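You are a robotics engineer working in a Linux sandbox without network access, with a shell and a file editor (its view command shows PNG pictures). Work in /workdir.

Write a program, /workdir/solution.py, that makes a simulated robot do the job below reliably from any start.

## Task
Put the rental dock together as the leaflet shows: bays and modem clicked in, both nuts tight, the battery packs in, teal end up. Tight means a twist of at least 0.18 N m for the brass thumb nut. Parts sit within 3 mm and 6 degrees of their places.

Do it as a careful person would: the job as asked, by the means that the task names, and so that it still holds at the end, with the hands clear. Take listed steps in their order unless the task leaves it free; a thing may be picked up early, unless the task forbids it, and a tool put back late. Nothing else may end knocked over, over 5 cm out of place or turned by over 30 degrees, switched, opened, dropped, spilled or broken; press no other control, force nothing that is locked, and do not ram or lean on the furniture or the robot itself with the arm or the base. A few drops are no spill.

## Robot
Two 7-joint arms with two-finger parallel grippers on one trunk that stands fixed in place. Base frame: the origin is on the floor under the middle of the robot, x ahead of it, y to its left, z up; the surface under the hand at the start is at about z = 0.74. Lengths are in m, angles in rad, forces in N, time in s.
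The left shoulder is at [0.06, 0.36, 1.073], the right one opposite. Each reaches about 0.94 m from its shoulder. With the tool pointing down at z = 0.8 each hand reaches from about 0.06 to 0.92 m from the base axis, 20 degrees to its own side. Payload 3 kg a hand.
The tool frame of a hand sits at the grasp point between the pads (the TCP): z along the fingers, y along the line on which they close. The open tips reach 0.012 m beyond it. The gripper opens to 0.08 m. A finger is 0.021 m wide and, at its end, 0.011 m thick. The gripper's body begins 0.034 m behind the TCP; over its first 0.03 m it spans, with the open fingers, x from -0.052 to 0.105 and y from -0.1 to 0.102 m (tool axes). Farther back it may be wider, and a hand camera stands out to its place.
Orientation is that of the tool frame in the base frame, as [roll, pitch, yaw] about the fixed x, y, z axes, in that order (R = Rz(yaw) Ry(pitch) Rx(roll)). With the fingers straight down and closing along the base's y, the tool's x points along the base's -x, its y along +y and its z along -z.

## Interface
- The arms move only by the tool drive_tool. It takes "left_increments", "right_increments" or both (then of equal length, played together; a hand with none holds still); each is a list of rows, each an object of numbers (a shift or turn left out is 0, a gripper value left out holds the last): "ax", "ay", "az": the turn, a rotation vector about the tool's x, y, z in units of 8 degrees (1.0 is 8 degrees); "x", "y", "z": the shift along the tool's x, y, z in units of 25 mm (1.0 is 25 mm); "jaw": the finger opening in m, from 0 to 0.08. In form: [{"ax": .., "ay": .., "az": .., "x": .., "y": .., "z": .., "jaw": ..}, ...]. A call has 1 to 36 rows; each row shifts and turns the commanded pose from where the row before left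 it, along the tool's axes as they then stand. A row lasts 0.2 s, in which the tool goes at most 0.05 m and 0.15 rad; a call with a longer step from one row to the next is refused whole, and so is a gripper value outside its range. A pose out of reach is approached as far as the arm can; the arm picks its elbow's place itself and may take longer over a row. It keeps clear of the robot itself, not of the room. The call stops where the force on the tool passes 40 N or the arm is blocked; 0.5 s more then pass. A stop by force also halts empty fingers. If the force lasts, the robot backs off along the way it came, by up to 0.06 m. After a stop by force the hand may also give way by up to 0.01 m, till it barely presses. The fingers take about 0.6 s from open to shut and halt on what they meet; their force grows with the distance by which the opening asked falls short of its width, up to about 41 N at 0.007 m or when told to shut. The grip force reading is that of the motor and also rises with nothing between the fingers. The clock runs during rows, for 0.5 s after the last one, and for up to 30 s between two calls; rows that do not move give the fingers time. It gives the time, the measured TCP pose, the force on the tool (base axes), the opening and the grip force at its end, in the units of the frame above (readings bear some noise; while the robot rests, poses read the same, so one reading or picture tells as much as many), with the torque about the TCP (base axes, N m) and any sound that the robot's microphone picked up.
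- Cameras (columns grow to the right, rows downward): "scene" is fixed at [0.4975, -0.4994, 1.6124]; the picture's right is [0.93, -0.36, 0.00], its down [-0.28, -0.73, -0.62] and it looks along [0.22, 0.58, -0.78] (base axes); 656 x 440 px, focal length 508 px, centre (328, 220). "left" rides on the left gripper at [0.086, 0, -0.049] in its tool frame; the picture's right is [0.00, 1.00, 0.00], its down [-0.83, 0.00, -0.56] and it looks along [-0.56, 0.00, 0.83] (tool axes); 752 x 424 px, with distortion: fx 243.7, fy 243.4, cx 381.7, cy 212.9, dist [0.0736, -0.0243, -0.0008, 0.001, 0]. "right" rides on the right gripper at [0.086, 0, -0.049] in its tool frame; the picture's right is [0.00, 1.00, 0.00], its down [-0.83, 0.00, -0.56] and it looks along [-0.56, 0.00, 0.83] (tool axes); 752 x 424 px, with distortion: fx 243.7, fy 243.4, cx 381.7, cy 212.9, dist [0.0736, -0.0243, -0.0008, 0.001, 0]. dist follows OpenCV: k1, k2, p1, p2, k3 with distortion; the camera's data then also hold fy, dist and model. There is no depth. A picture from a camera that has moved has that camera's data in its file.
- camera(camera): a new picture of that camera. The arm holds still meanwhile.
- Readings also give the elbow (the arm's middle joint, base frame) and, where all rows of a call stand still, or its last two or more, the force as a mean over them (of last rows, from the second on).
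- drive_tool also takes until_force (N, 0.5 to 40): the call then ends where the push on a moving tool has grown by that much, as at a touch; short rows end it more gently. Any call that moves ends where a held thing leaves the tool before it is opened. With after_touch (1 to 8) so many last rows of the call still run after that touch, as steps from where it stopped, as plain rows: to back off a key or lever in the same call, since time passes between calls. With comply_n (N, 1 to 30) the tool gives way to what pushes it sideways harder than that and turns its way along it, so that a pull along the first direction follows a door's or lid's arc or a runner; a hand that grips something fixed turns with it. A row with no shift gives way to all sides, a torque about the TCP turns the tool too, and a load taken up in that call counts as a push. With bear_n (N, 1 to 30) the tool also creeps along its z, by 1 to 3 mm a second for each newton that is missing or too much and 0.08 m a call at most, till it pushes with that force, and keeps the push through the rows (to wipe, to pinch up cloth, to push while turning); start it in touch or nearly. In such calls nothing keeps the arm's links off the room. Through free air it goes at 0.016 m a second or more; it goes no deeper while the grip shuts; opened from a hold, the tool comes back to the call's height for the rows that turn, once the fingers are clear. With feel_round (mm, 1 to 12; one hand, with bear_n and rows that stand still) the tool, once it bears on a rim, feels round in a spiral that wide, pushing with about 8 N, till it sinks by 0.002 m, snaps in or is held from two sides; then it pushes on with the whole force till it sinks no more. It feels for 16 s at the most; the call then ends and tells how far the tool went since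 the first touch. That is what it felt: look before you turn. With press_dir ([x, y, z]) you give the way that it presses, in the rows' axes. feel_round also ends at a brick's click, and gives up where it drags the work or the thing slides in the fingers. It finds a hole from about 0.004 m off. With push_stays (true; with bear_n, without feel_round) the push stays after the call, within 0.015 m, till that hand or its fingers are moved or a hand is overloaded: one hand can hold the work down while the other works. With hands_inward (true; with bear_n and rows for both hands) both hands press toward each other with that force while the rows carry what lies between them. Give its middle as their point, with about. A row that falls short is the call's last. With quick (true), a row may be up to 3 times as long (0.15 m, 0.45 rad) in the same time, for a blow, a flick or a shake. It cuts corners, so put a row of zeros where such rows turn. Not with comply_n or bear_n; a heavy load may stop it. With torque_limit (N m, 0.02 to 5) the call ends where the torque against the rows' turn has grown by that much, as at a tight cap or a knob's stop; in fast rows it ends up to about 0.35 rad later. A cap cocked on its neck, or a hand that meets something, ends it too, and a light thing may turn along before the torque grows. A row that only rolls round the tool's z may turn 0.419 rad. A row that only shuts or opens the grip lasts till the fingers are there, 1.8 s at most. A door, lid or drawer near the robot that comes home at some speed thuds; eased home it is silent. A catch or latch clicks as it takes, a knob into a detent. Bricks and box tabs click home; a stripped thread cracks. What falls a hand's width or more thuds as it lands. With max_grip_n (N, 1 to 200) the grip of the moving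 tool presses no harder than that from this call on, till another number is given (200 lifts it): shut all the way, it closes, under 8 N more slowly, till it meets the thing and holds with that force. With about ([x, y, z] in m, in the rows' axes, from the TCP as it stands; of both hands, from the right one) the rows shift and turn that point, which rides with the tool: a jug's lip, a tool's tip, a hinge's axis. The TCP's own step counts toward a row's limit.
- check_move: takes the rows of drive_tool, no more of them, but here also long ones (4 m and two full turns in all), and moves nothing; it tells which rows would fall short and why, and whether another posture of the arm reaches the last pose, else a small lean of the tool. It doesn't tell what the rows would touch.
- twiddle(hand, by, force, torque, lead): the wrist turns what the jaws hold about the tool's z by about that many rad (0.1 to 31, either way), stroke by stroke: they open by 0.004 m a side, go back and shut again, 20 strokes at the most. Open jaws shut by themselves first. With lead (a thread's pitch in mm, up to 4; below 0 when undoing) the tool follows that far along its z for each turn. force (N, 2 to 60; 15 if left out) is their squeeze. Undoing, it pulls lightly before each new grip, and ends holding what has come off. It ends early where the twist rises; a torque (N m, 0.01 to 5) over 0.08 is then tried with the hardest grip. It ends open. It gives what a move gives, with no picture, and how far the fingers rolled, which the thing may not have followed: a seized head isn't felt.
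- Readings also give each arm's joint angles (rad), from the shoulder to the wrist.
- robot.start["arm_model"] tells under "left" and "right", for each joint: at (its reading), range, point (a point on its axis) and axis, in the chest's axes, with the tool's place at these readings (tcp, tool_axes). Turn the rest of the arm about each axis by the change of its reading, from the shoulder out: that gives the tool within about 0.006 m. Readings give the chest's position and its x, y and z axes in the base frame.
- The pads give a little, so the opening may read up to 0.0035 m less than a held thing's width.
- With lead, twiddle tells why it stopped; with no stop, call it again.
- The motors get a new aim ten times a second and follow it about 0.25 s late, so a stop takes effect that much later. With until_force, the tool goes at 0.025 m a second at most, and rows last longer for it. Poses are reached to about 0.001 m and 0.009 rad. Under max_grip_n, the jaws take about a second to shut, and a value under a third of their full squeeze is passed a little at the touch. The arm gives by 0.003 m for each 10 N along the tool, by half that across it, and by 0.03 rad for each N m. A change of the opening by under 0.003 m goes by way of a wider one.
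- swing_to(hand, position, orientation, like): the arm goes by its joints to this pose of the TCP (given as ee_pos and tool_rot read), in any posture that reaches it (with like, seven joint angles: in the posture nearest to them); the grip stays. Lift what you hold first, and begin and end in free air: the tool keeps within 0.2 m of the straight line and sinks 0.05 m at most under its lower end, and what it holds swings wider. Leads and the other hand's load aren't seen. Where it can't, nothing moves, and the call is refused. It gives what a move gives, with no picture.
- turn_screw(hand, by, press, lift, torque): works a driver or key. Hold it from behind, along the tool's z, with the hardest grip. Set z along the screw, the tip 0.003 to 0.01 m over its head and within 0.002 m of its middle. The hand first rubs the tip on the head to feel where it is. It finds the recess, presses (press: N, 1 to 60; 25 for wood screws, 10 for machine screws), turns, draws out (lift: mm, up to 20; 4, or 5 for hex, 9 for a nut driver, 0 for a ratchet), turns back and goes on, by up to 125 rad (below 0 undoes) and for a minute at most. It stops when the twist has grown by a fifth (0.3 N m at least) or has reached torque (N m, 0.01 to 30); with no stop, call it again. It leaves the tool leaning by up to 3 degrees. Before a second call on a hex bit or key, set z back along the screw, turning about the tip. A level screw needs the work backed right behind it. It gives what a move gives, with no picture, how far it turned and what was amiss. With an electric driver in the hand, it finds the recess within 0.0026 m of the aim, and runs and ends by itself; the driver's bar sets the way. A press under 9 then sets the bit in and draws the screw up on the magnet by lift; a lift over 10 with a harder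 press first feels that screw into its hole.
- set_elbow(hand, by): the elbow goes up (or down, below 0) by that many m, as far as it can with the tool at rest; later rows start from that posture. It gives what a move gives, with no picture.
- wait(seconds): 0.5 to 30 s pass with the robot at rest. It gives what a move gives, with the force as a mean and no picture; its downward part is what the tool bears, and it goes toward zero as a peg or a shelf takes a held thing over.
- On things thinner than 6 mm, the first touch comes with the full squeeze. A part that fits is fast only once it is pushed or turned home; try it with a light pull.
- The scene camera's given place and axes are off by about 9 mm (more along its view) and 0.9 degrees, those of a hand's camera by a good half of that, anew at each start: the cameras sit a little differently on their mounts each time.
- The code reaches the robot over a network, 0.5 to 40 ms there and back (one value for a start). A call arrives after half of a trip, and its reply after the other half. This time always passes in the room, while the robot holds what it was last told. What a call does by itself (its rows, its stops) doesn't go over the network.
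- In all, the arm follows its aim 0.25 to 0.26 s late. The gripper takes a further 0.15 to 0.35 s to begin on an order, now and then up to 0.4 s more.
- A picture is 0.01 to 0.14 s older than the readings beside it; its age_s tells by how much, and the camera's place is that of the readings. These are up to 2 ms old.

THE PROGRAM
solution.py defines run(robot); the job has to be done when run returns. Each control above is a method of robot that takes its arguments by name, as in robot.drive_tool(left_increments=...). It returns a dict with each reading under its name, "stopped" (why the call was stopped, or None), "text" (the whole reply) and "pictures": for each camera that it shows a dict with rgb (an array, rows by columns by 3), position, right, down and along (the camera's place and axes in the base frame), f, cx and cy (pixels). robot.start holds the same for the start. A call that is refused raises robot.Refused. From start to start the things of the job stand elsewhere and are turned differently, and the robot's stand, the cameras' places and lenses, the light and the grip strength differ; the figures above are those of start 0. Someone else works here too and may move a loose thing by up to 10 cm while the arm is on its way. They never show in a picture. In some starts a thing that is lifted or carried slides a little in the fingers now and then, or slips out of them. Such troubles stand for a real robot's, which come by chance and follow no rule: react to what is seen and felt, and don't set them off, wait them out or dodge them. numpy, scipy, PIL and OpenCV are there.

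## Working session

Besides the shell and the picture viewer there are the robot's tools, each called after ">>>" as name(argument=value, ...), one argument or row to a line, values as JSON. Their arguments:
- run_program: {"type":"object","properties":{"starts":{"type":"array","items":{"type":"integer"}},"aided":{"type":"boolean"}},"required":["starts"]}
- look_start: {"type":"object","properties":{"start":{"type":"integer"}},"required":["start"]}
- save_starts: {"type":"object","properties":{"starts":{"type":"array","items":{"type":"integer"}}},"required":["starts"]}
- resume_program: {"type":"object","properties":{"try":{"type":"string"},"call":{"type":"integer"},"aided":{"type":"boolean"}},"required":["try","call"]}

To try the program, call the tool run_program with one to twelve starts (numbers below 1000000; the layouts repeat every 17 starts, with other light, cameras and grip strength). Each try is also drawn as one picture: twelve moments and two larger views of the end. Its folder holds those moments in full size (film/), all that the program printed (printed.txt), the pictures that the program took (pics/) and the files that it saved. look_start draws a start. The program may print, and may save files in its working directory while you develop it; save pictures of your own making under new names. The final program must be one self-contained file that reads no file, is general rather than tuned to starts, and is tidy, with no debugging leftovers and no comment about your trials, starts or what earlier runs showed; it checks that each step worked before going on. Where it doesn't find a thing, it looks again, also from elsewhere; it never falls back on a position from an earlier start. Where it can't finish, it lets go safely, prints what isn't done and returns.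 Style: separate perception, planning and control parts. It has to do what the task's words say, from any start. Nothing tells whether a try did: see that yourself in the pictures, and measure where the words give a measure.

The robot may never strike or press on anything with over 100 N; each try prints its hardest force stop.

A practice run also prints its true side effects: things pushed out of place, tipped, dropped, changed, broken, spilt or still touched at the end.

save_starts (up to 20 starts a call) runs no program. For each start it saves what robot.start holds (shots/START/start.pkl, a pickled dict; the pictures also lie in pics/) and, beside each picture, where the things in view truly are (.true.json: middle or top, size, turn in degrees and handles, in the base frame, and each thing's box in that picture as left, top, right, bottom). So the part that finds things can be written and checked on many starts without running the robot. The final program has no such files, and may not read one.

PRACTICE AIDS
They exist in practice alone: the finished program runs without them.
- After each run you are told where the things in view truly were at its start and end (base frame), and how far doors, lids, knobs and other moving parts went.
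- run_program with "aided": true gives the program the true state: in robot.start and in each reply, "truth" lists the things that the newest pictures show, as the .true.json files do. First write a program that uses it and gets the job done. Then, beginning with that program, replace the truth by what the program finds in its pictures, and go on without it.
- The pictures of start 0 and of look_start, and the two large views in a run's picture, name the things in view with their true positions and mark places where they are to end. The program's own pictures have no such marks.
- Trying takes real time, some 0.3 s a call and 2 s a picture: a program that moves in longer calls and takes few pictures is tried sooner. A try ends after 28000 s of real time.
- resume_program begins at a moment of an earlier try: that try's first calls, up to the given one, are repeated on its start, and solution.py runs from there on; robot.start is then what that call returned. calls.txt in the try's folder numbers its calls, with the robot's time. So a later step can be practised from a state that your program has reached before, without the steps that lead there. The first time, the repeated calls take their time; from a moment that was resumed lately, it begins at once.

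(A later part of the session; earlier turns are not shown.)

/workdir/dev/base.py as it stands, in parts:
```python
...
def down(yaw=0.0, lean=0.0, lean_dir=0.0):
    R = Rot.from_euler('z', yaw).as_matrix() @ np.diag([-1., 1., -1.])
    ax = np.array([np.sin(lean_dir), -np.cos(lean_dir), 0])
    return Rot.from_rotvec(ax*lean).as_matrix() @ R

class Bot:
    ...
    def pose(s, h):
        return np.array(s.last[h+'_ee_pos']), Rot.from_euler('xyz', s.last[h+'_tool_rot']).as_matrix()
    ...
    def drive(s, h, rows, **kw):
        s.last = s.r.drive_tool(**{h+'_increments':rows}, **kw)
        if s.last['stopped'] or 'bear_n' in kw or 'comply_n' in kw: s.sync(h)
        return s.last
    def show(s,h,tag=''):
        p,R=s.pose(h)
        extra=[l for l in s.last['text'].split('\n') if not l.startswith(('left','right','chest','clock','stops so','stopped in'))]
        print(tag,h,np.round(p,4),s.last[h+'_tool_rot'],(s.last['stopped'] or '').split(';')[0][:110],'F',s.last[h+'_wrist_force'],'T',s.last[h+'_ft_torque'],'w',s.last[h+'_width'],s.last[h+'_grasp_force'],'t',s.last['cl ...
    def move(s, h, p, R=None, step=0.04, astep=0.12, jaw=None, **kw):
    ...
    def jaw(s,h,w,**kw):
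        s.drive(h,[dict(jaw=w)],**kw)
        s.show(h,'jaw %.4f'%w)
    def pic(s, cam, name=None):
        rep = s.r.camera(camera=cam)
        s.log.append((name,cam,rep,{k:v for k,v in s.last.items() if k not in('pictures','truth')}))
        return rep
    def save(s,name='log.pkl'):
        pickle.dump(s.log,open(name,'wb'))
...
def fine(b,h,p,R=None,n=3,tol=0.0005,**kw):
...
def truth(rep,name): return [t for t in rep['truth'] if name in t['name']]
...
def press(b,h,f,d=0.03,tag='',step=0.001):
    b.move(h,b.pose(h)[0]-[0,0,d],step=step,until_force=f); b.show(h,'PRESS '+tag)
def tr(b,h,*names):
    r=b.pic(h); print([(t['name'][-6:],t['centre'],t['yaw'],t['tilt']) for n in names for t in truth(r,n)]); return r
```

>>> resume_program(
  try="runs/008_start0",
  call=46,
  aided=true,
)

```text
start 0: the program ran to its end; ended at 114 s after 28 calls; force stops 0; side effects: none; picture: runs/012_start0/film.png
truly, at the start (base frame, m): dock cover middle [0.82, 0.06, 0.771], turned -90.0 degrees; rent sign middle [0.815, -0.2, 0.803], turned -90.0 degrees; slim battery pack middle [0.625, -0.12, 0.808], turned -90.0 degrees; slim battery pack middle [0.625, -0.175, 0.808], turned -90.0 degrees; slim battery pack middle [0.625, -0.23, 0.808], turned -90.0 degrees; charging bay middle [0.607, 0.225, 0.773], turned -66.0 degrees; charging bay middle [0.794, 0.343, 0.773], turned -175.0 degrees; charging bay middle [0.594, 0.43, 0.773], turned 150.0 degrees; modem plug middle [0.556, -0.028, 0.763], turned 30.0 degrees; brass thumb nut middle [0.88, 0.21, 0.756], turned -152.0 degrees; brass thumb nut middle [0.752, 0.389, 0.756], turned 79.0 degrees; rental dock case middle [0.65, 0.06, 0.783], turned -90.0 degrees; rental dock board middle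 [0.735, 0.06, 0.758], turned -90.0 degrees
truly, at the end (base frame, m): dock cover middle [0.82, 0.06, 0.771], turned -90.0 degrees; rent sign middle [0.815, -0.2, 0.803], turned -90.0 degrees; slim battery pack middle [0.626, -0.12, 0.808], turned -90.0 degrees; slim battery pack middle [0.625, -0.175, 0.808], turned -90.0 degrees; slim battery pack middle [0.625, -0.23, 0.808], turned -90.0 degrees; charging bay middle [0.636, 0.015, 0.785], turned -90.0 degrees; charging bay middle [0.636, 0.06, 0.785], turned -90.0 degrees; modem plug middle [0.556, -0.028, 0.763], turned 31.0 degrees; brass thumb nut middle [0.88, 0.21, 0.756], turned -151.0 degrees; brass thumb nut middle [0.752, 0.389, 0.756], turned 80.0 degrees; rental dock case middle [0.651, 0.06, 0.783], turned -90.0 degrees; rental dock board middle [0.735, 0.06, 0.758], turned -90.0 degrees
 0.0605 0.81  ] [-3.138, -0.002, -3.14]  F [0.8, -0.3, 0.0] T [0.06, 0.17, 0.02] w 0.0227 41.1 t 84.1 []
regrip 84.1 [([0.635, 0.06, 0.785], -90.0, 1, [0.76, 0.81])] [] [0.6358, 0.0605, 0.81] [0.8, -0.3, 0.0] [0.06, 0.17, 0.02] 0.0227
jaw 0.0300 left [0.6358 0.0606 0.8099] [-3.14, -0.002, -3.14]  F [-0.2, 0.2, 0.4] T [0.04, 0.01, 0.0] w 0.0303 0.1 t 85.2 []
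open 85.2 [([0.635, 0.061, 0.785], -90.0, 2, [0.76, 0.811])] [] [0.6358, 0.0606, 0.8099] [-0.2, 0.2, 0.4] [0.04, 0.01, 0.0] 0.0303
jaw 0.0000 left [0.6357 0.0606 0.8099] [-3.14, -0.003, -3.14]  F [0.9, 0.7, 0.1] T [0.05, 0.08, 0.02] w 0.0227 41.5 t 86.3 []
regrip 86.3 [([0.635, 0.06, 0.785], -90.0, 1, [0.76, 0.811])] [] [0.6357, 0.0606, 0.8099] [0.9, 0.7, 0.1] [0.05, 0.08, 0.02] 0.0227
move left [0.6355 0.06   0.7895] err [ 0.4  0.  19.8] [ 0.41 -0.17 -0.  ] stopped in row 18 (left hand): the force on the tool changed by as much as was asked F [-1.9, 1.5, 4.1] w 0.0223 t 90.5 
press35 90.5 [([0.636, 0.06, 0.785], -90.0, 0, [0.76, 0.81])] [] [0.6359, 0.06, 0.8093] [-1.9, 1.5, 4.1] [0.05, 0.14, 0.02] 0.0223
jaw 0.0300 left [0.6359 0.06   0.8093] [3.138, -0.002, -3.14]  F [-0.4, 0.4, -0.7] T [0.01, 0.0, -0.03] w 0.0303 0.0 t 92.4 []
open 92.4 [([0.636, 0.06, 0.785], -90.0, 0, [0.76, 0.81])] [] [0.6359, 0.06, 0.8093] [-0.4, 0.4, -0.7] [0.01, 0.0, -0.03] 0.0303
up 93.7 [([0.636, 0.06, 0.785], -90.0, 0, [0.76, 0.81])] [] [0.6358, 0.0606, 0.8376] [0.1, 0.7, 0.8] [0.01, 0.01, -0.02] 0.0303
jaw 0.0200 left [0.6359 0.0605 0.8377] [-3.137, -0.003, -3.141]  F [-0.2, -0.6, 0.1] T [0.02, 0.0, 0.04] w 0.0206 0.1 t 94.6 []
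press top 100.1 [([0.636, 0.06, 0.785], -90.0, 0, [0.76, 0.81])] [] [0.6355, 0.0603, 0.8219] [-0.8, 1.1, 1.5] [-0.01, 0.01, -0.01] 0.0206
up 101.0 [([0.636, 0.06, 0.785], -90.0, 0, [0.76, 0.81])] [] [0.6341, 0.0608, 0.8391] [-0.9, -0.2, 0.1] [-0.01, 0.04, 0.03] 0.0206
jaw 0.0000 left [0.6348 0.0605 0.8393] [3.136, -0.007, -3.14]  F [0.9, -0.5, 0.9] T [0.03, -0.01, -0.02] w 0.0 28.4 t 102.5 []
side 104.8 [([0.636, 0.06, 0.785], -90.0, 0, [0.76, 0.81])] [] [0.6368, 0.0852, 0.8145] [-0.8, 0.8, -0.6] [0.02, 0.02, 0.0] 0.0
side push 106.5 [([0.636, 0.06, 0.785], -90.0, 0, [0.76, 0.81])] [] [0.636, 0.0817, 0.8147] [-0.1, 0.6, -1.1] [-0.03, 0.01, 0.01] 0.0
side 107.3 [([0.636, 0.06, 0.785], -90.0, 0, [0.76, 0.81])] [] [0.6364, 0.0848, 0.8146] [0.0, 0.3, 0.6] [0.01, 0.0, -0.02] 0.0
side2 112.7 [([0.636, 0.06, 0.785], -90.0, 0, [0.76, 0.81])] [] [0.6365, 0.0382, 0.8217] [0.1, 0.8, 0.7] [0.05, 0.03, 0.03] 0.0
```

```bash
cd /workdir && cut -c1-420 runs/012_start0/printed.txt | head -24
```

```text
[{'name': 'charging bay', 'centre': [0.635, 0.06, 0.785], 'size': [0.023, 0.07, 0.05], 'yaw': -90.0, 'tilt': 0, 'foot_top_z': [0.76, 0.81]}]
pull 76.2 [([0.635, 0.06, 0.785], -90.0, 0, [0.76, 0.81])] [] [0.6355, 0.0601, 0.8095] [0.0, -1.1, -1.0] [-0.06, -0.17, 0.15] 0.0221
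move left [0.6355 0.06   0.8095] err [0.  0.1 0. ] [0. 0. 0.]  F [-1.9, -2.5, -0.4] w 0.0221 t 76.9 
back 76.9 [([0.635, 0.06, 0.785], -90.0, 0, [0.76, 0.81])] [] [0.6355, 0.0601, 0.8095] [-1.9, -2.5, -0.4] [-0.06, -0.09, -0.01] 0.0221
jaw 0.0215 left [0.6355 0.0601 0.8097] [-3.141, -0.004, -3.14]  F [-1.1, -2.2, -0.3] T [-0.17, 0.05, 0.03] w 0.023 6.7 t 78.1 []
open 0.0215 78.1 [([0.635, 0.06, 0.785], -90.0, 0, [0.76, 0.81])] [] [0.6355, 0.0601, 0.8097] [-1.1, -2.2, -0.3] [-0.17, 0.05, 0.03] 0.023
jaw 0.0230 left [0.6356 0.0604 0.8098] [-3.138, -0.003, -3.14]  F [-0.1, 1.1, 0.3] T [-0.01, -0.03, -0.03] w 0.0234 2.1 t 79.3 []
open 0.0230 79.3 [([0.635, 0.06, 0.785], -90.0, 0, [0.76, 0.81])] [] [0.6356, 0.0604, 0.8098] [-0.1, 1.1, 0.3] [-0.01, -0.03, -0.03] 0.0234
jaw 0.0240 left [0.6356 0.0605 0.8098] [-3.138, -0.002, -3.14]  F [0.1, -1.3, -0.1] T [0.03, 0.01, 0.01] w 0.0245 0.0 t 80.8 []
open 0.0240 80.8 [([0.635, 0.06, 0.785], -90.0, 0, [0.76, 0.81])] [] [0.6356, 0.0605, 0.8098] [0.1, -1.3, -0.1] [0.03, 0.01, 0.01] 0.0245
jaw 0.0260 left [0.6356 0.0605 0.8098] [-3.138, -0.002, -3.14]  F [0.0, 0.6, -0.2] T [-0.01, 0.07, 0.04] w 0.0263 0.1 t 82.3 []
open 0.0260 82.3 [([0.635, 0.06, 0.785], -90.0, 0, [0.76, 0.81])] [] [0.6356, 0.0605, 0.8098] [0.0, 0.6, -0.2] [-0.01, 0.07, 0.04] 0.0263
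jaw 0.0300 left [0.6356 0.0605 0.8097] [-3.138, -0.002, -3.14]  F [-0.1, -0.6, -0.1] T [0.04, -0.03, 0.0] w 0.0303 0.0 t 83.0 []
open 0.0300 83.0 [([0.635, 0.06, 0.785], -90.0, 0, [0.76, 0.81])] [] [0.6356, 0.0605, 0.8097] [-0.1, -0.6, -0.1] [0.04, -0.03, 0.0] 0.0303
jaw 0.0000 left [0.6358 0.0605 0.81  ] [-3.138, -0.002, -3.14]  F [0.8, -0.3, 0.0] T [0.06, 0.17, 0.02] w 0.0227 41.1 t 84.1 []
regrip 84.1 [([0.635, 0.06, 0.785], -90.0, 1, [0.76, 0.81])] [] [0.6358, 0.0605, 0.81] [0.8, -0.3, 0.0] [0.06, 0.17, 0.02] 0.0227
jaw 0.0300 left [0.6358 0.0606 0.8099] [-3.14, -0.002, -3.14]  F [-0.2, 0.2, 0.4] T [0.04, 0.01, 0.0] w 0.0303 0.1 t 85.2 []
open 85.2 [([0.635, 0.061, 0.785], -90.0, 2, [0.76, 0.811])] [] [0.6358, 0.0606, 0.8099] [-0.2, 0.2, 0.4] [0.04, 0.01, 0.0] 0.0303
jaw 0.0000 left [0.6357 0.0606 0.8099] [-3.14, -0.003, -3.14]  F [0.9, 0.7, 0.1] T [0.05, 0.08, 0.02] w 0.0227 41.5 t 86.3 []
regrip 86.3 [([0.635, 0.06, 0.785], -90.0, 1, [0.76, 0.811])] [] [0.6357, 0.0606, 0.8099] [0.9, 0.7, 0.1] [0.05, 0.08, 0.02] 0.0227
move left [0.6355 0.06   0.7895] err [ 0.4  0.  19.8] [ 0.41 -0.17 -0.  ] stopped in row 18 (left hand): the force on the tool changed by as much as was asked F [-1.9, 1.5, 4.1] w 0.0223 t 90.5 
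press35 90.5 [([0.636, 0.06, 0.785], -90.0, 0, [0.76, 0.81])] [] [0.6359, 0.06, 0.8093] [-1.9, 1.5, 4.1] [0.05, 0.14, 0.02] 0.0223
jaw 0.0300 left [0.6359 0.06   0.8093] [3.138, -0.002, -3.14]  F [-0.4, 0.4, -0.7] T [0.01, 0.0, -0.03] w 0.0303 0.0 t 92.4 []
open 92.4 [([0.636, 0.06, 0.785], -90.0, 0, [0.76, 0.81])] [] [0.6359, 0.06, 0.8093] [-0.4, 0.4, -0.7] [0.01, 0.0, -0.03] 0.0303
```

```bash
cd /workdir && cat > dev/e11.py <<'EOF'
def tt(b,tag):
    h='left'
    print('##',tag,b.last['clock'],[(t['centre'],t['yaw'],t['tilt'],t['foot_top_z']) for t in truth(b.last,'bay') if abs(t['centre'][1]-0.06)<0.01],[t['centre'] for t in truth(b.last,'case')],[l for l in b.last['text'].split('\n') if 'heard' in l],b.last[h+'_ee_pos'],b.last[h+'_wrist_force'],b.last[h+'_ft_torque'],b.last[h+'_width'])
def run(robot):
    b=Bot(robot)
    h='left'
    r=b.pic(h)
    p0=b.pose(h)[0]
    b.drive(h,[dict(jaw=0.034)]); tt(b,'open')
    # push the leaning bay from -y side with the open finger
    for dy in (0.002,0.003,0.004,0.005,0.006,0.007,0.008,0.009,0.0,-0.004,-0.005,-0.006,-0.007,-0.008,-0.009,0):
        b.move(h,p0+[0,dy,0],step=0.001); tt(b,'side %.3f'%dy)
    for i in range(4):
        b.drive(h,[dict(jaw=0.0)]); tt(b,'regrip')
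        b.drive(h,[dict(jaw=0.034)]); tt(b,'open')
    for i in range(4):
        b.drive(h,[dict(jaw=0.0)]); tt(b,'regrip')
        b.move(h,p0-[0,0,0.02],step=0.001,until_force=25); tt(b,'press25')
        b.drive(h,[dict(jaw=0.034)]); tt(b,'open')
EOF
cat dev/base.py dev/e11.py > solution.py
```

```text
(no output)
```

>>> resume_program(
  try="runs/008_start0",
  call=46,
  aided=true,
)

```text
start 0: the program ran to its end; ended at 128 s after 38 calls; force stops 0; side effects: dock bay is still touched; picture: runs/013_start0/film.png
truly, at the start (base frame, m): dock cover middle [0.82, 0.06, 0.771], turned -90.0 degrees; rent sign middle [0.815, -0.2, 0.803], turned -90.0 degrees; slim battery pack middle [0.625, -0.12, 0.808], turned -90.0 degrees; slim battery pack middle [0.625, -0.175, 0.808], turned -90.0 degrees; slim battery pack middle [0.625, -0.23, 0.808], turned -90.0 degrees; charging bay middle [0.607, 0.225, 0.773], turned -66.0 degrees; charging bay middle [0.794, 0.343, 0.773], turned -175.0 degrees; charging bay middle [0.594, 0.43, 0.773], turned 150.0 degrees; modem plug middle [0.556, -0.028, 0.763], turned 30.0 degrees; brass thumb nut middle [0.88, 0.21, 0.756], turned -152.0 degrees; brass thumb nut middle [0.752, 0.389, 0.756], turned 79.0 degrees; rental dock case middle [0.65, 0.06, 0.783], turned -90.0 degrees; rental dock board middle [0.735, 0.06, 0.758], turned -90.0 degrees
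truly, at the end (base frame, m): dock cover middle [0.82, 0.06, 0.771], turned -90.0 degrees; rent sign middle [0.815, -0.2, 0.803], turned -90.0 degrees; slim battery pack middle [0.626, -0.12, 0.808], turned -90.0 degrees; slim battery pack middle [0.625, -0.175, 0.808], turned -90.0 degrees; slim battery pack middle [0.625, -0.23, 0.808], turned -90.0 degrees; charging bay middle [0.636, 0.01, 0.786], turned -90.0 degrees; charging bay middle [0.636, 0.057, 0.785], turned -90.0 degrees; charging bay middle [0.594, 0.43, 0.773], turned 150.0 degrees; modem plug middle [0.556, -0.028, 0.763], turned 31.0 degrees; brass thumb nut middle [0.88, 0.21, 0.756], turned -151.0 degrees; brass thumb nut middle [0.752, 0.389, 0.756], turned 80.0 degrees; rental dock case middle [0.651, 0.057, 0.783], turned -90.0 degrees; rental dock board middle [0.735, 0.06, 0.758], turned -90.0 degrees
 -0.9] [0.0, 0.01, 0.02] 0.034
## regrip 101.9 [([0.636, 0.057, 0.786], -90.0, 3, [0.76, 0.811])] [[0.651, 0.058, 0.783]] [] [0.6352, 0.0557, 0.8073] [-0.6, 0.2, 0.7] [-0.02, -0.01, -0.01] 0.0228
## open 103.3 [([0.636, 0.057, 0.786], -90.0, 3, [0.76, 0.811])] [[0.651, 0.058, 0.783]] [] [0.6352, 0.0557, 0.8073] [-0.4, 0.7, -0.2] [-0.02, -0.02, 0.01] 0.0338
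## regrip 104.8 [([0.636, 0.057, 0.786], -90.0, 3, [0.76, 0.811])] [[0.651, 0.058, 0.783]] [] [0.6352, 0.0557, 0.8073] [-0.2, 0.1, 0.8] [0.01, 0.02, 0.03] 0.0232
## press25 108.7 [([0.636, 0.058, 0.785], -90.0, 1, [0.76, 0.81])] [[0.651, 0.058, 0.783]] [] [0.635, 0.0577, 0.8062] [-0.8, 0.9, 1.3] [-0.04, 0.12, -0.05] 0.0227
## open 109.8 [([0.636, 0.058, 0.785], -90.0, 1, [0.76, 0.81])] [[0.651, 0.058, 0.783]] [] [0.6352, 0.0568, 0.8067] [-0.2, 0.9, 3.4] [-0.16, -0.01, -0.03] 0.0331
## regrip 111.3 [([0.636, 0.057, 0.785], -90.0, 1, [0.76, 0.81])] [[0.651, 0.058, 0.783]] [] [0.6352, 0.0569, 0.8066] [-0.6, 1.2, 2.8] [-0.06, 0.0, -0.03] 0.0223
move left [0.6355 0.06   0.7895] err [-0.2 -2.4 16.8] [-0.06 -0.06 -0.3 ] stopped in row 16 (left hand): the force on the tool changed by as much as was asked F [-0.1, 1.7, 1.9] w 0.0227 t 115.0 
## press25 115.0 [([0.636, 0.058, 0.785], -90.0, 0, [0.76, 0.81])] [[0.651, 0.058, 0.783]] [] [0.6353, 0.0576, 0.8063] [-0.1, 1.7, 1.9] [-0.05, -0.12, 0.11] 0.0227
## open 116.1 [([0.636, 0.057, 0.785], -90.0, 1, [0.76, 0.81])] [[0.651, 0.058, 0.783]] [] [0.6349, 0.0574, 0.8054] [-0.2, 1.9, 1.9] [-0.08, 0.01, 0.03] 0.033
## regrip 117.2 [([0.636, 0.057, 0.785], -90.0, 1, [0.76, 0.81])] [[0.651, 0.058, 0.783]] [] [0.6346, 0.0569, 0.8052] [-0.3, 1.4, 0.4] [0.04, 0.06, 0.0] 0.0225
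## press25 120.4 [([0.636, 0.058, 0.785], -90.0, 0, [0.76, 0.81])] [[0.651, 0.058, 0.783]] [] [0.6347, 0.0574, 0.8051] [-1.4, 1.2, 0.9] [-0.08, -0.05, 0.03] 0.0224
## open 121.8 [([0.636, 0.057, 0.785], -90.0, 1, [0.76, 0.81])] [[0.651, 0.058, 0.783]] [] [0.6354, 0.0573, 0.8048] [0.1, 0.7, -0.5] [0.02, -0.03, -0.01] 0.0336
## regrip 123.0 [([0.636, 0.057, 0.785], -90.0, 1, [0.76, 0.81])] [[0.651, 0.058, 0.783]] [] [0.6354, 0.0572, 0.8049] [-0.9, -0.8, 0.4] [0.02, -0.1, -0.05] 0.0225
## press25 126.4 [([0.636, 0.057, 0.785], -90.0, 0, [0.76, 0.81])] [[0.651, 0.058, 0.783]] [] [0.6354, 0.0573, 0.8048] [0.3, 0.4, 0.7] [-0.06, 0.13, -0.03] 0.0225
## open 128.0 [([0.636, 0.057, 0.785], -90.0, 0, [0.76, 0.81])] [[0.651, 0.057, 0.783]] [] [0.6343, 0.0573, 0.804] [0.1, -0.1, -0.1] [-0.01, -0.05, -0.03] 0.0339
```

```bash
cd /workdir && grep '##' $(ls -d runs/*|tail -1)/printed.txt | cut -c1-300
```

```text
## open 75.5 [([0.635, 0.059, 0.786], -90.0, 4, [0.76, 0.811])] [[0.65, 0.06, 0.783]] [] [0.6356, 0.0601, 0.8083] [0.7, -0.4, 1.2] [-0.02, -0.01, -0.03] 0.0342
## side 0.002 76.6 [([0.635, 0.059, 0.786], -90.0, 4, [0.76, 0.811])] [[0.65, 0.06, 0.783]] [] [0.6354, 0.0624, 0.81] [0.3, -0.1, 0.4] [-0.01, -0.02, 0.02] 0.0342
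## side 0.003 77.3 [([0.635, 0.059, 0.786], -90.0, 3, [0.76, 0.811])] [[0.65, 0.06, 0.783]] [] [0.6355, 0.0629, 0.8099] [-0.9, -0.5, -0.3] [0.0, 0.01, -0.02] 0.0342
## side 0.004 78.2 [([0.635, 0.059, 0.786], -90.0, 2, [0.76, 0.811])] [[0.65, 0.06, 0.783]] [] [0.6362, 0.0639, 0.8092] [-1.1, -1.2, 0.4] [-0.04, -0.03, 0.01] 0.0342
## side 0.005 79.1 [([0.635, 0.06, 0.786], -90.0, 0, [0.761, 0.811])] [[0.65, 0.06, 0.783]] [] [0.6356, 0.0654, 0.8094] [1.0, -2.7, 0.0] [0.03, -0.02, 0.02] 0.0347
## side 0.006 79.8 [([0.635, 0.06, 0.786], -90.0, 1, [0.76, 0.811])] [[0.65, 0.06, 0.783]] [] [0.6351, 0.0664, 0.8095] [1.2, -1.5, -0.3] [-0.01, 0.0, 0.02] 0.0345
## side 0.007 80.5 [([0.635, 0.061, 0.786], -90.0, 1, [0.76, 0.811])] [[0.65, 0.06, 0.783]] [] [0.6352, 0.0667, 0.8096] [-1.2, -2.0, 1.2] [-0.05, -0.02, -0.02] 0.0345
## side 0.008 81.4 [([0.635, 0.061, 0.786], -90.0, 2, [0.76, 0.811])] [[0.65, 0.06, 0.783]] [] [0.635, 0.0674, 0.8101] [-0.5, -2.6, 0.5] [-0.05, 0.01, -0.04] 0.0345
## side 0.009 82.4 [([0.635, 0.062, 0.786], -90.0, 4, [0.76, 0.811])] [[0.65, 0.06, 0.783]] [] [0.6358, 0.0682, 0.8095] [-1.6, -3.5, 2.2] [-0.1, -0.01, -0.02] 0.0347
## side 0.000 84.7 [([0.635, 0.062, 0.786], -90.0, 4, [0.76, 0.811])] [[0.65, 0.06, 0.783]] [] [0.6363, 0.0614, 0.8085] [0.3, 0.3, -0.3] [-0.03, -0.01, -0.01] 0.0343
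## side -0.004 86.4 [([0.635, 0.061, 0.786], -90.0, 2, [0.76, 0.811])] [[0.65, 0.06, 0.783]] [] [0.6364, 0.0563, 0.8108] [-0.5, 1.0, 0.4] [0.01, -0.03, 0.02] 0.0343
## side -0.005 87.5 [([0.635, 0.06, 0.786], -90.0, 1, [0.76, 0.811])] [[0.65, 0.06, 0.783]] [] [0.6352, 0.0554, 0.8096] [1.5, 1.2, 1.3] [0.0, -0.02, 0.0] 0.0342
## side -0.006 88.4 [([0.635, 0.06, 0.786], -90.0, 0, [0.761, 0.811])] [[0.65, 0.06, 0.783]] [] [0.6352, 0.0549, 0.8096] [-2.0, 5.2, 3.8] [-0.03, 0.03, -0.01] 0.0341
## side -0.007 89.3 [([0.636, 0.059, 0.786], -90.0, 1, [0.76, 0.811])] [[0.651, 0.059, 0.783]] [] [0.6357, 0.0532, 0.8098] [-0.5, 6.4, 4.4] [-0.02, -0.02, -0.04] 0.0344
## side -0.008 90.2 [([0.636, 0.059, 0.786], -90.0, 1, [0.76, 0.811])] [[0.651, 0.059, 0.783]] [] [0.6357, 0.0531, 0.8098] [-1.4, 6.3, 4.3] [-0.02, 0.0, -0.03] 0.0344
## side -0.009 91.3 [([0.636, 0.057, 0.786], -90.0, 2, [0.76, 0.811])] [[0.651, 0.058, 0.783]] [] [0.6358, 0.052, 0.8099] [0.4, 7.1, 5.9] [0.01, -0.01, 0.01] 0.034
## side 0.000 93.6 [([0.636, 0.057, 0.786], -90.0, 2, [0.76, 0.811])] [[0.651, 0.058, 0.783]] [] [0.6353, 0.056, 0.8071] [-0.1, -0.3, -0.6] [-0.06, -0.01, -0.02] 0.0343
## regrip 94.8 [([0.636, 0.057, 0.786], -90.0, 3, [0.76, 0.811])] [[0.651, 0.058, 0.783]] [] [0.6352, 0.0556, 0.8073] [0.4, -0.1, 1.0] [0.02, 0.11, 0.05] 0.0229
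## open 96.2 [([0.636, 0.057, 0.786], -90.0, 3, [0.76, 0.811])] [[0.651, 0.058, 0.783]] [] [0.6352, 0.0557, 0.8073] [0.0, 0.5, -0.5] [0.0, 0.01, -0.01] 0.0339
## regrip 97.1 [([0.636, 0.057, 0.786], -90.0, 3, [0.76, 0.811])] [[0.651, 0.058, 0.783]] [] [0.6352, 0.0557, 0.8073] [-0.3, 0.1, -0.3] [0.0, -0.04, 0.02] 0.0229
## open 98.2 [([0.636, 0.057, 0.786], -90.0, 3, [0.76, 0.811])] [[0.651, 0.058, 0.783]] [] [0.6352, 0.0557, 0.8073] [0.1, 0.3, -0.4] [0.03, -0.03, 0.02] 0.034
## regrip 99.5 [([0.636, 0.057, 0.786], -90.0, 3, [0.76, 0.811])] [[0.651, 0.058, 0.783]] [] [0.6352, 0.0557, 0.8073] [1.1, 0.1, 0.0] [-0.04, -0.02, 0.02] 0.023
## open 100.6 [([0.636, 0.057, 0.786], -90.0, 3, [0.76, 0.811])] [[0.651, 0.058, 0.783]] [] [0.6352, 0.0557, 0.8073] [0.5, -0.5, -0.9] [0.0, 0.01, 0.02] 0.034
## regrip 101.9 [([0.636, 0.057, 0.786], -90.0, 3, [0.76, 0.811])] [[0.651, 0.058, 0.783]] [] [0.6352, 0.0557, 0.8073] [-0.6, 0.2, 0.7] [-0.02, -0.01, -0.01] 0.0228
## open 103.3 [([0.636, 0.057, 0.786], -90.0, 3, [0.76, 0.811])] [[0.651, 0.058, 0.783]] [] [0.6352, 0.0557, 0.8073] [-0.4, 0.7, -0.2] [-0.02, -0.02, 0.01] 0.0338
## regrip 104.8 [([0.636, 0.057, 0.786], -90.0, 3, [0.76, 0.811])] [[0.651, 0.058, 0.783]] [] [0.6352, 0.0557, 0.8073] [-0.2, 0.1, 0.8] [0.01, 0.02, 0.03] 0.0232
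## press25 108.7 [([0.636, 0.058, 0.785], -90.0, 1, [0.76, 0.81])] [[0.651, 0.058, 0.783]] [] [0.635, 0.0577, 0.8062] [-0.8, 0.9, 1.3] [-0.04, 0.12, -0.05] 0.0227
## open 109.8 [([0.636, 0.058, 0.785], -90.0, 1, [0.76, 0.81])] [[0.651, 0.058, 0.783]] [] [0.6352, 0.0568, 0.8067] [-0.2, 0.9, 3.4] [-0.16, -0.01, -0.03] 0.0331
## regrip 111.3 [([0.636, 0.057, 0.785], -90.0, 1, [0.76, 0.81])] [[0.651, 0.058, 0.783]] [] [0.6352, 0.0569, 0.8066] [-0.6, 1.2, 2.8] [-0.06, 0.0, -0.03] 0.0223
## press25 115.0 [([0.636, 0.058, 0.785], -90.0, 0, [0.76, 0.81])] [[0.651, 0.058, 0.783]] [] [0.6353, 0.0576, 0.8063] [-0.1, 1.7, 1.9] [-0.05, -0.12, 0.11] 0.0227
## open 116.1 [([0.636, 0.057, 0.785], -90.0, 1, [0.76, 0.81])] [[0.651, 0.058, 0.783]] [] [0.6349, 0.0574, 0.8054] [-0.2, 1.9, 1.9] [-0.08, 0.01, 0.03] 0.033
## regrip 117.2 [([0.636, 0.057, 0.785], -90.0, 1, [0.76, 0.81])] [[0.651, 0.058, 0.783]] [] [0.6346, 0.0569, 0.8052] [-0.3, 1.4, 0.4] [0.04, 0.06, 0.0] 0.0225
## press25 120.4 [([0.636, 0.058, 0.785], -90.0, 0, [0.76, 0.81])] [[0.651, 0.058, 0.783]] [] [0.6347, 0.0574, 0.8051] [-1.4, 1.2, 0.9] [-0.08, -0.05, 0.03] 0.0224
## open 121.8 [([0.636, 0.057, 0.785], -90.0, 1, [0.76, 0.81])] [[0.651, 0.058, 0.783]] [] [0.6354, 0.0573, 0.8048] [0.1, 0.7, -0.5] [0.02, -0.03, -0.01] 0.0336
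## regrip 123.0 [([0.636, 0.057, 0.785], -90.0, 1, [0.76, 0.81])] [[0.651, 0.058, 0.783]] [] [0.6354, 0.0572, 0.8049] [-0.9, -0.8, 0.4] [0.02, -0.1, -0.05] 0.0225
## press25 126.4 [([0.636, 0.057, 0.785], -90.0, 0, [0.76, 0.81])] [[0.651, 0.058, 0.783]] [] [0.6354, 0.0573, 0.8048] [0.3, 0.4, 0.7] [-0.06, 0.13, -0.03] 0.0225
## open 128.0 [([0.636, 0.057, 0.785], -90.0, 0, [0.76, 0.81])] [[0.651, 0.057, 0.783]] [] [0.6343, 0.0573, 0.804] [0.1, -0.1, -0.1] [-0.01, -0.05, -0.03] 0.0339
```

```bash
cd /workdir && cat dev/e7.py dev/e8.py; cut -c1-300 runs/010_start0/printed.txt; cat summ.py; python3 summ.py
```

```text
def run(robot):
    b=Bot(robot)
    h='left'
    C=np.array([0.651,0.06,0])
    x,y=0.556,-0.028
    R=down(np.radians(5),0.42,np.radians(5))
    b.move(h,[x,y,0.92],R,jaw=0.042)
    fine(b,h,[x,y,0.81],R,step=0.02)
    b.move(h,[x,y,0.775],R,step=0.004,until_force=3)
    b.jaw(h,0); b.pic(h)
    b.move(h,[x,y,0.89],step=0.02); b.pic(h)
    R=down(np.pi/2,0.42,np.pi/2)
    b.move(h,[0.67,0.35,0.89],R)
    fine(b,h,[0.67,0.35,0.785],R,step=0.02)
    press(b,h,2); b.jaw(h,0.04); b.move(h,[0.67,0.35,0.85])
    b.move(h,[0.68,0.35,0.85],down(0,0.0)); b.move(h,[0.65,0.35,0.79],down(0,0.3)); b.pic(h)
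    b.move(h,[0.67,0.35,0.85],down(),jaw=0.045)
    r=tr(b,h,'modem','case','bay')
    m=truth(r,'modem')[0]; x,y=m['centre'][:2]
    assert y>0.3
    R=down(wrap(np.radians(m['yaw']+90)))
    fine(b,h,[x,y,0.779],R,step=0.02); b.jaw(h,0); b.pic(h)
    off=b.pose(h)[0]-[x,y,0.748]
    b.move(h,[x,y,0.87],step=0.02); b.pic(h)
    t=C+[0.044,0.070,0]
    b.move(h,t+[0,0,0.87],down())
    fine(b,h,t+[0,0,0.771+off[2]],down(),step=0.02); b.pic(h); b.show(h,'above')
    press(b,h,5,tag='off %.4f'%off[2]);press(b,h,25)
    b.jaw(h,0.038); b.pic(h)
    b.move(h,t+[0,0,0.87],step=0.02); tr(b,h,'modem','case','bay')
    b.save()
def run(robot):
    b=Bot(robot)
    h='left'
    C=np.array([0.652,0.0605,0])
    for i in range(3):
        b.last=robot.wait(seconds=1); tr(b,h,'bay')
    R=down(0,0.45,0)
    g=np.array([0.871,0.06,0.778])
    b.move(h,g+[-0.02,0,0.09],R,jaw=0.08)
    b.move(h,g+[0,0,0.03],R,step=0.02)
    fine(b,h,g,R,step=0.01); b.show(h,'at')
    b.jaw(h,0); b.pic(h)
    off=b.pose(h)[0]-[0.82,0.06,0.758]
    b.move(h,g+[-0.01,0,0.085],step=0.01); b.last=robot.wait(seconds=1); b.show(h,'carry'); tr(b,h,'cover')
    b.move(h,C+off+[0,0,0.845],step=0.02)
    b.move('right',[0.62,-0.15,0.98],down(np.pi/2*0.8))
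    fine(b,h,C+off+[0,0,0.825],R,step=0.01); tr(b,h,'cover'); b.pic('right'); b.pic('scene')
    press(b,h,4,0.04,tag='off %.4f'%off[2]); tr(b,h,'cover','bay'); b.pic('right')
    press(b,h,10,0.04,tag='off %.4f'%off[2]); tr(b,h,'cover','bay'); b.pic('right')
    b.jaw(h,0.08); b.move(h,b.pose(h)[0]+[0,0,0.08]); tr(b,h,'cover','bay','case'); b.pic('right')
    b.save()
[('ng bay', [0.636, 0.016, 0.785], -90.0, 0), ('ng bay', [0.636, 0.059, 0.786], -90.0, 4), ('ng bay', [0.635, 0.106, 0.785], 90.0, 0)]
[('ng bay', [0.636, 0.016, 0.785], -90.0, 0), ('ng bay', [0.636, 0.059, 0.786], -90.0, 4), ('ng bay', [0.635, 0.106, 0.785], 90.0, 0)]
[('ng bay', [0.636, 0.016, 0.785], -90.0, 0), ('ng bay', [0.636, 0.059, 0.786], -90.0, 4), ('ng bay', [0.635, 0.106, 0.785], 90.0, 0)]
move left [0.871 0.06  0.778] err [0.9 0.1 1.1] [-0.02 -0.52  0.2 ]  F [0.0, 0.3, 4.4] w 0.0799 t 159.7 
move left [0.871 0.06  0.778] err [0.3 0.4 1. ] [ 0.03 -0.06  0.22]  F [1.3, -0.3, 5.9] w 0.0799 t 160.4 
at left [0.8713 0.0604 0.779 ] [3.141, 0.451, -3.138]  F [1.3, -0.3, 5.9] T [-0.1, 0.0, -0.01] w 0.0799 0.0 t 160.4 []
jaw 0.0000 left [0.8714 0.0602 0.7791] [3.141, 0.451, -3.14]  F [-1.1, 1.6, 6.6] T [-0.06, -0.1, -0.01] w 0.0713 40.8 t 162.1 []
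move left [0.861 0.06  0.863] err [-1.5 -0.1 -4.5] [0.19 0.29 0.06]  F [-0.3, 0.4, -2.6] w 0.0713 t 164.4 
carry left [0.8597 0.06   0.8587] [3.138, 0.445, -3.14]  F [0.3, 0.4, -2.1] T [0.0, -0.04, -0.03] w 0.0713 41.6 t 165.9 []
[(' cover', [0.809, 0.06, 0.851], -90.0, 0)]
move left [0.7034 0.0607 0.8461] err [ 2.  -0.7 -1. ] [-0.19  0.17  0.  ]  F [-0.1, -0.1, -2.5] w 0.0713 t 171.9 
[(' cover', [0.653, 0.061, 0.837], -90.0, 0)]
PRESS off 0.0211 left [0.7023 0.0593 0.8396] [3.136, 0.452, 3.138] stopped in row 9 (left hand): the force on the tool changed by as much as was asked F [-0.2, -0.6, -1.9] T [-0.02, -0.03, -0.05] w 0.0713 41.2 t 175.6 []
[(' cover', [0.652, 0.06, 0.831], -90.0, 0), ('ng bay', [0.636, 0.016, 0.785], -90.0, 0), ('ng bay', [0.636, 0.059, 0.786], -90.0, 3), ('ng bay', [0.636, 0.106, 0.785], 90.0, 0)]
move left [0.7023 0.0593 0.7996] err [ 0.1  0.8 31.2] [-0.1   0.4  -0.05] stopped in row 15 (left hand): the force on the tool changed by as much as was asked F [-4.4, 0.7, 0.8] w 0.0713 t 179.1 
PRESS off 0.0211 left [0.7024 0.0601 0.8308] [3.138, 0.445, 3.138] stopped in row 15 (left hand): the force on the tool changed by as much as was asked F [-4.4, 0.7, 0.8] T [-0.03, 0.09, 0.05] w 0.0713 41.2 t 179.1 []
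[(' cover', [0.652, 0.06, 0.823], -90.0, 0), ('ng bay', [0.636, 0.015, 0.785], -90.0, 0), ('ng bay', [0.636, 0.059, 0.786], -90.0, 4), ('ng bay', [0.636, 0.106, 0.785], 90.0, 0)]
jaw 0.0800 left [0.7024 0.0602 0.8311] [3.14, 0.445, 3.138]  F [0.7, 0.7, 0.8] T [-0.03, 0.01, -0.02] w 0.0802 0.1 t 181.1 []
[(' cover', [0.651, 0.062, 0.821], -90.0, 7), ('ng bay', [0.636, 0.015, 0.785], -90.0, 0), ('ng bay', [0.636, 0.059, 0.786], -90.0, 4), ('ng bay', [0.636, 0.106, 0.785], 90.0, 0), ('k case', [0.651, 0.061, 0.783], -90.0, 0)]
import json,glob,pickle,sys
for s in sorted(int(p.split('/')[1]) for p in glob.glob('shots/*')):
    th={}
    for c in ['scene','left','right']:
        for t in json.load(open(f'shots/{s}/pics/000_{c}.true.json'))['things']:
            th[(t['name'],tuple(t['centre']))]=t
    st=pickle.load(open(f'shots/{s}/start.pkl','rb'))
    print('start',s,st['left_ee_pos'],st['right_ee_pos'],st['chest position'] if 'chest position' in st else '')
    print('   ',' | '.join(f"{k[0].split()[-1]} {k[1][0]:.3f} {k[1][1]:.3f} {k[1][2]:.3f} {t['yaw']:.0f}" for k,t in sorted(th.items())))
start 0 [0.55, 0.3074, 1.0268] [0.5428, -0.1167, 1.0996] [0.0001, -0.0001, 1.0731]
    nut 0.752 0.389 0.756 79 | nut 0.880 0.210 0.756 -152 | bay 0.594 0.430 0.773 150 | bay 0.607 0.225 0.773 -66 | bay 0.794 0.343 0.773 -175 | cover 0.820 0.060 0.771 -90 | plug 0.556 -0.028 0.763 30 | sign 0.815 -0.200 0.803 -90 | board 0.735 0.060 0.758 -90 | case 0.650 0.060 0.783 -90 | pack 0.625 -0.230 0.808 -90 | pack 0.625 -0.175 0.808 -90 | pack 0.625 -0.120 0.808 -90
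start 1 [0.5368, 0.2591, 1.035] [0.6201, -0.2993, 1.0108] [-0.0002, 0.0001, 1.0729]
    nut 0.714 0.112 0.756 164 | nut 0.851 0.150 0.756 -14 | bay 0.600 0.323 0.773 -59 | bay 0.789 0.298 0.773 -119 | bay 0.865 0.219 0.773 -5 | cover 0.800 -0.126 0.771 92 | plug 0.818 0.246 0.763 159 | sign 0.815 -0.300 0.803 -90 | board 0.735 -0.040 0.758 -90 | case 0.650 -0.040 0.783 -90 | pack 0.625 -0.330 0.808 -90 | pack 0.625 -0.275 0.808 -90 | pack 0.625 -0.220 0.808 -90
start 2 [0.597, 0.2031, 1.0133] [0.6244, -0.3035, 1.0095] [-0.0001, -0.0, 1.0729]
    nut 0.705 0.313 0.752 -5 | nut 0.772 0.058 0.756 165 | bay 0.651 0.261 0.773 -172 | bay 0.765 0.274 0.773 -152 | bay 0.897 0.122 0.773 13 | cover 0.884 -0.180 0.770 101 | plug 0.594 0.040 0.763 161 | sign 0.865 -0.350 0.803 -90 | board 0.785 -0.090 0.758 -90 | case 0.700 -0.090 0.783 -90 | pack 0.675 -0.380 0.808 -90 | pack 0.675 -0.325 0.808 -90 | pack 0.675 -0.270 0.808 -90
start 3 [0.583, 0.2123, 1.0394] [0.4875, -0.1787, 1.0482] [-0.0001, -0.0001, 1.0729]
    nut 0.531 0.136 0.756 82 | nut 0.609 0.334 0.756 -17 | bay 0.545 0.022 0.773 177 | bay 0.777 0.254 0.773 66 | bay 0.882 0.176 0.773 -37 | cover 0.820 -0.040 0.771 -90 | plug 0.697 0.339 0.763 -131 | sign 0.815 -0.300 0.803 -90 | board 0.735 -0.040 0.758 -90 | case 0.650 -0.040 0.783 -90 | pack 0.625 -0.330 0.808 -90 | pack 0.625 -0.275 0.808 -90 | pack 0.625 -0.220 0.808 -90
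start 4 [0.5412, 0.2083, 1.0494] [0.5507, -0.2448, 1.0527] [-0.0002, 0.0001, 1.0732]
    nut 0.539 0.068 0.756 -51 | nut 0.632 0.111 0.756 -159 | bay 0.556 0.140 0.773 -46 | bay 0.703 0.276 0.773 38 | bay 0.800 0.205 0.773 141 | cover 0.849 0.022 0.769 -102 | plug 0.638 0.258 0.763 6 | sign 0.815 -0.350 0.803 -90 | board 0.735 -0.090 0.758 -90 | case 0.650 -0.090 0.783 -90 | pack 0.625 -0.380 0.808 -90 | pack 0.625 -0.325 0.808 -90 | pack 0.625 -0.270 0.808 -90
start 5 [0.5387, 0.2153, 1.0221] [0.5789, -0.2894, 0.9973] [-0.0, -0.0, 1.0727]
    nut 0.751 0.294 0.756 -41 | nut 0.824 0.316 0.756 -53 | bay 0.615 0.165 0.773 19 | bay 0.635 0.328 0.773 129 | bay 0.904 0.171 0.773 -118 | cover 0.870 -0.040 0.771 -90 | plug 0.713 0.124 0.763 -56 | sign 0.865 -0.300 0.803 -90 | board 0.785 -0.040 0.758 -90 | case 0.700 -0.040 0.783 -90 | pack 0.675 -0.330 0.808 -90 | pack 0.675 -0.275 0.808 -90 | pack 0.675 -0.220 0.808 -90
start 6 [0.5353, 0.2169, 1.0911] [0.5567, -0.2731, 1.0418] [0.0001, -0.0002, 1.0729]
    nut 0.655 0.296 0.756 -129 | nut 0.853 0.157 0.756 165 | bay 0.552 0.299 0.773 -104 | bay 0.646 0.127 0.773 -126 | bay 0.798 0.242 0.773 110 | cover 0.836 -0.021 0.771 112 | plug 0.582 0.217 0.763 84 | sign 0.815 -0.300 0.803 -90 | board 0.735 -0.040 0.758 -90 | case 0.650 -0.040 0.783 -90 | pack 0.625 -0.330 0.808 -90 | pack 0.625 -0.275 0.808 -90 | pack 0.625 -0.220 0.808 -90
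start 7 [0.5212, 0.3341, 1.0334] [0.6194, -0.2133, 1.0036] [-0.0, 0.0001, 1.0729]
    nut 0.652 0.419 0.756 107 | nut 0.744 0.289 0.756 6 | bay 0.615 0.252 0.773 5 | bay 0.773 0.364 0.773 -145 | bay 0.860 0.297 0.773 143 | cover 0.820 0.060 0.771 -90 | plug 0.838 0.219 0.763 -98 | sign 0.815 -0.200 0.803 -90 | board 0.735 0.060 0.758 -90 | case 0.650 0.060 0.783 -90 | pack 0.625 -0.230 0.808 -90 | pack 0.625 -0.175 0.808 -90 | pack 0.625 -0.120 0.808 -90
start 8 [0.6006, 0.1317, 1.0478] [0.5376, -0.3441, 1.0663] [-0.0001, 0.0001, 1.073]
    nut 0.550 0.146 0.756 157 | nut 0.583 0.208 0.756 131 | bay 0.558 0.087 0.773 100 | bay 0.623 0.155 0.773 -93 | bay 0.658 0.229 0.773 -157 | cover 0.846 -0.153 0.771 -104 | plug 0.532 -0.066 0.763 157 | sign 0.815 -0.400 0.803 -90 | board 0.735 -0.140 0.758 -90 | case 0.650 -0.140 0.783 -90 | pack 0.625 -0.430 0.808 -90 | pack 0.625 -0.375 0.808 -90 | pack 0.625 -0.320 0.808 -90
start 9 [0.6264, 0.3011, 1.0676] [0.5417, -0.3053, 1.0249] [0.0002, -0.0, 1.0731]
    nut 0.692 0.266 0.756 -166 | nut 0.755 0.150 0.756 8 | bay 0.527 0.191 0.773 5 | bay 0.542 -0.052 0.773 150 | bay 0.859 0.206 0.773 88 | cover 0.820 -0.040 0.771 -90 | plug 0.576 0.303 0.763 96 | sign 0.815 -0.300 0.803 -90 | board 0.735 -0.040 0.758 -90 | case 0.650 -0.040 0.783 -90 | pack 0.625 -0.330 0.808 -90 | pack 0.625 -0.275 0.808 -90 | pack 0.625 -0.220 0.808 -90
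start 10 [0.5696, 0.2892, 1.0437] [0.6617, -0.1281, 1.0832] [-0.0001, -0.0, 1.0732]
    nut 0.529 0.192 0.756 85 | nut 0.900 0.206 0.756 166 | bay 0.568 0.277 0.773 -3 | bay 0.669 0.301 0.773 88 | bay 0.818 0.364 0.773 -161 | cover 0.820 0.060 0.771 -90 | plug 0.607 0.272 0.763 -60 | sign 0.815 -0.200 0.803 -90 | board 0.735 0.060 0.758 -90 | case 0.650 0.060 0.783 -90 | pack 0.625 -0.230 0.808 -90 | pack 0.625 -0.175 0.808 -90 | pack 0.625 -0.120 0.808 -90
start 11 [0.4894, 0.2165, 1.0411] [0.5937, -0.2255, 1.04] [0.0001, -0.0002, 1.073]
    nut 0.530 0.168 0.756 170 | nut 0.684 0.351 0.751 15 | bay 0.664 0.202 0.773 106 | bay 0.737 0.278 0.773 -65 | bay 0.806 0.227 0.773 -170 | cover 0.833 0.007 0.771 81 | plug 0.542 0.226 0.763 -100 | sign 0.815 -0.300 0.803 -90 | board 0.735 -0.040 0.758 -90 | case 0.650 -0.040 0.783 -90 | pack 0.625 -0.330 0.808 -90 | pack 0.625 -0.275 0.808 -90 | pack 0.625 -0.220 0.808 -90
start 12 [0.5912, 0.253, 1.0718] [0.5554, -0.3221, 1.0991] [-0.0002, 0.0001, 1.0729]
    nut 0.585 0.165 0.756 -33 | nut 0.678 0.219 0.756 69 | bay 0.587 0.069 0.773 -168 | bay 0.669 0.319 0.773 36 | bay 0.833 0.262 0.773 -178 | cover 0.876 -0.026 0.771 71 | plug 0.587 -0.048 0.763 39 | sign 0.865 -0.300 0.803 -90 | case 0.700 -0.040 0.783 -90 | pack 0.675 -0.330 0.808 -90 | pack 0.675 -0.275 0.808 -90 | pack 0.675 -0.220 0.808 -90
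start 13 [0.5191, 0.1527, 1.0767] [0.4864, -0.2806, 1.0815] [0.0002, -0.0, 1.0728]
    nut 0.634 0.122 0.756 -73 | nut 0.721 0.223 0.756 134 | bay 0.528 0.246 0.773 9 | bay 0.601 0.292 0.773 144 | bay 0.757 0.317 0.773 42 | cover 0.820 -0.040 0.771 -90 | plug 0.535 -0.004 0.763 -83 | sign 0.815 -0.300 0.803 -90 | board 0.735 -0.040 0.758 -90 | case 0.650 -0.040 0.783 -90 | pack 0.625 -0.330 0.808 -90 | pack 0.625 -0.275 0.808 -90 | pack 0.625 -0.220 0.808 -90
start 14 [0.5759, 0.1952, 1.0954] [0.4779, -0.2178, 1.0385] [-0.0, -0.0, 1.0729]
    nut 0.533 0.209 0.756 147 | nut 0.851 0.234 0.756 54 | bay 0.537 0.140 0.773 -174 | bay 0.644 0.190 0.773 -132 | bay 0.696 0.303 0.773 135 | cover 0.861 -0.029 0.771 -85 | plug 0.756 0.237 0.763 -90 | sign 0.815 -0.300 0.803 -90 | board 0.735 -0.040 0.758 -90 | case 0.650 -0.040 0.783 -90 | pack 0.625 -0.330 0.808 -90 | pack 0.625 -0.275 0.808 -90 | pack 0.625 -0.220 0.808 -90
start 15 [0.6314, 0.2279, 1.0299] [0.5538, -0.2561, 1.0364] [-0.0002, -0.0001, 1.0731]
    nut 0.534 0.205 0.756 -111 | nut 0.855 0.101 0.756 -83 | bay 0.676 0.274 0.773 -31 | bay 0.772 0.174 0.773 -150 | bay 0.772 0.260 0.773 -67 | cover 0.847 -0.076 0.771 109 | plug 0.577 0.054 0.763 140 | sign 0.815 -0.350 0.803 -90 | board 0.735 -0.090 0.758 -90 | case 0.650 -0.090 0.783 -90 | pack 0.625 -0.380 0.808 -90 | pack 0.625 -0.325 0.808 -90 | pack 0.625 -0.270 0.808 -90
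start 16 [0.4763, 0.2158, 0.9979] [0.6286, -0.2521, 1.0016] [0.0002, -0.0001, 1.073]
    nut 0.611 0.311 0.756 -68 | nut 0.660 0.296 0.756 17 | bay 0.542 0.192 0.773 -173 | bay 0.629 0.222 0.773 -78 | bay 0.848 0.208 0.773 169 | cover 0.839 -0.018 0.771 77 | plug 0.552 -0.038 0.763 -123 | sign 0.815 -0.300 0.803 -90 | board 0.735 -0.040 0.758 -90 | case 0.650 -0.040 0.783 -90 | pack 0.625 -0.330 0.808 -90 | pack 0.625 -0.275 0.808 -90 | pack 0.625 -0.220 0.808 -90
```

```bash
cd /workdir && cat > dev/e12.py <<'EOF'
def run(robot):
    b=Bot(robot)
    h='left'
    C=np.array([0.652,0.0605,0])
    t=C+[-0.015,0,0]
    b.move(h,t+[0,0,0.88],down(),jaw=0.033)
    fine(b,h,t+[0,0,0.812],down(),step=0.01); b.jaw(h,0); press(b,h,25); b.jaw(h,0.024); b.jaw(h,0.029)
    b.move(h,t+[0,0,0.88],step=0.02); tr(b,h,'bay','case')
    R=down(0,0.45,0)
    g=np.array([0.871,0.06,0.781])
    b.move(h,g+[-0.02,0,0.09],R,jaw=0.08)
    b.move(h,g+[0,0,0.03],R,step=0.02)
    fine(b,h,g,R,step=0.01); b.show(h,'at')
    b.jaw(h,0); b.pic(h)
    off=b.pose(h)[0]-[0.82,0.06,0.758]
    b.move(h,g+[-0.01,0,0.085],step=0.01); b.last=robot.wait(seconds=1); b.show(h,'carry'); tr(b,h,'cover')
    C=np.array(truth(b.last,'case')[0]['centre'])*[1,1,0] if truth(b.last,'case') else C
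    b.move(h,C+off+[0,0,0.845],step=0.02)
    b.move('right',[0.62,-0.15,0.98],down(np.pi/2*0.8))
    fine(b,h,C+off+[0,0,0.825],R,step=0.01); tr(b,h,'cover'); b.pic('right'); b.pic('scene')
    press(b,h,4,0.04,tag='off %.4f'%off[2]); tr(b,h,'cover','bay'); b.pic('right')
    press(b,h,6,0.04,tag='off %.4f'%off[2]); tr(b,h,'cover','bay'); b.pic('right')
    b.jaw(h,0.08); b.move(h,b.pose(h)[0]+[0,0,0.08]); tr(b,h,'cover','bay','case'); b.pic('right')
    b.save()
EOF
cat dev/base.py dev/e12.py > solution.py
```

```text
(no output)
```

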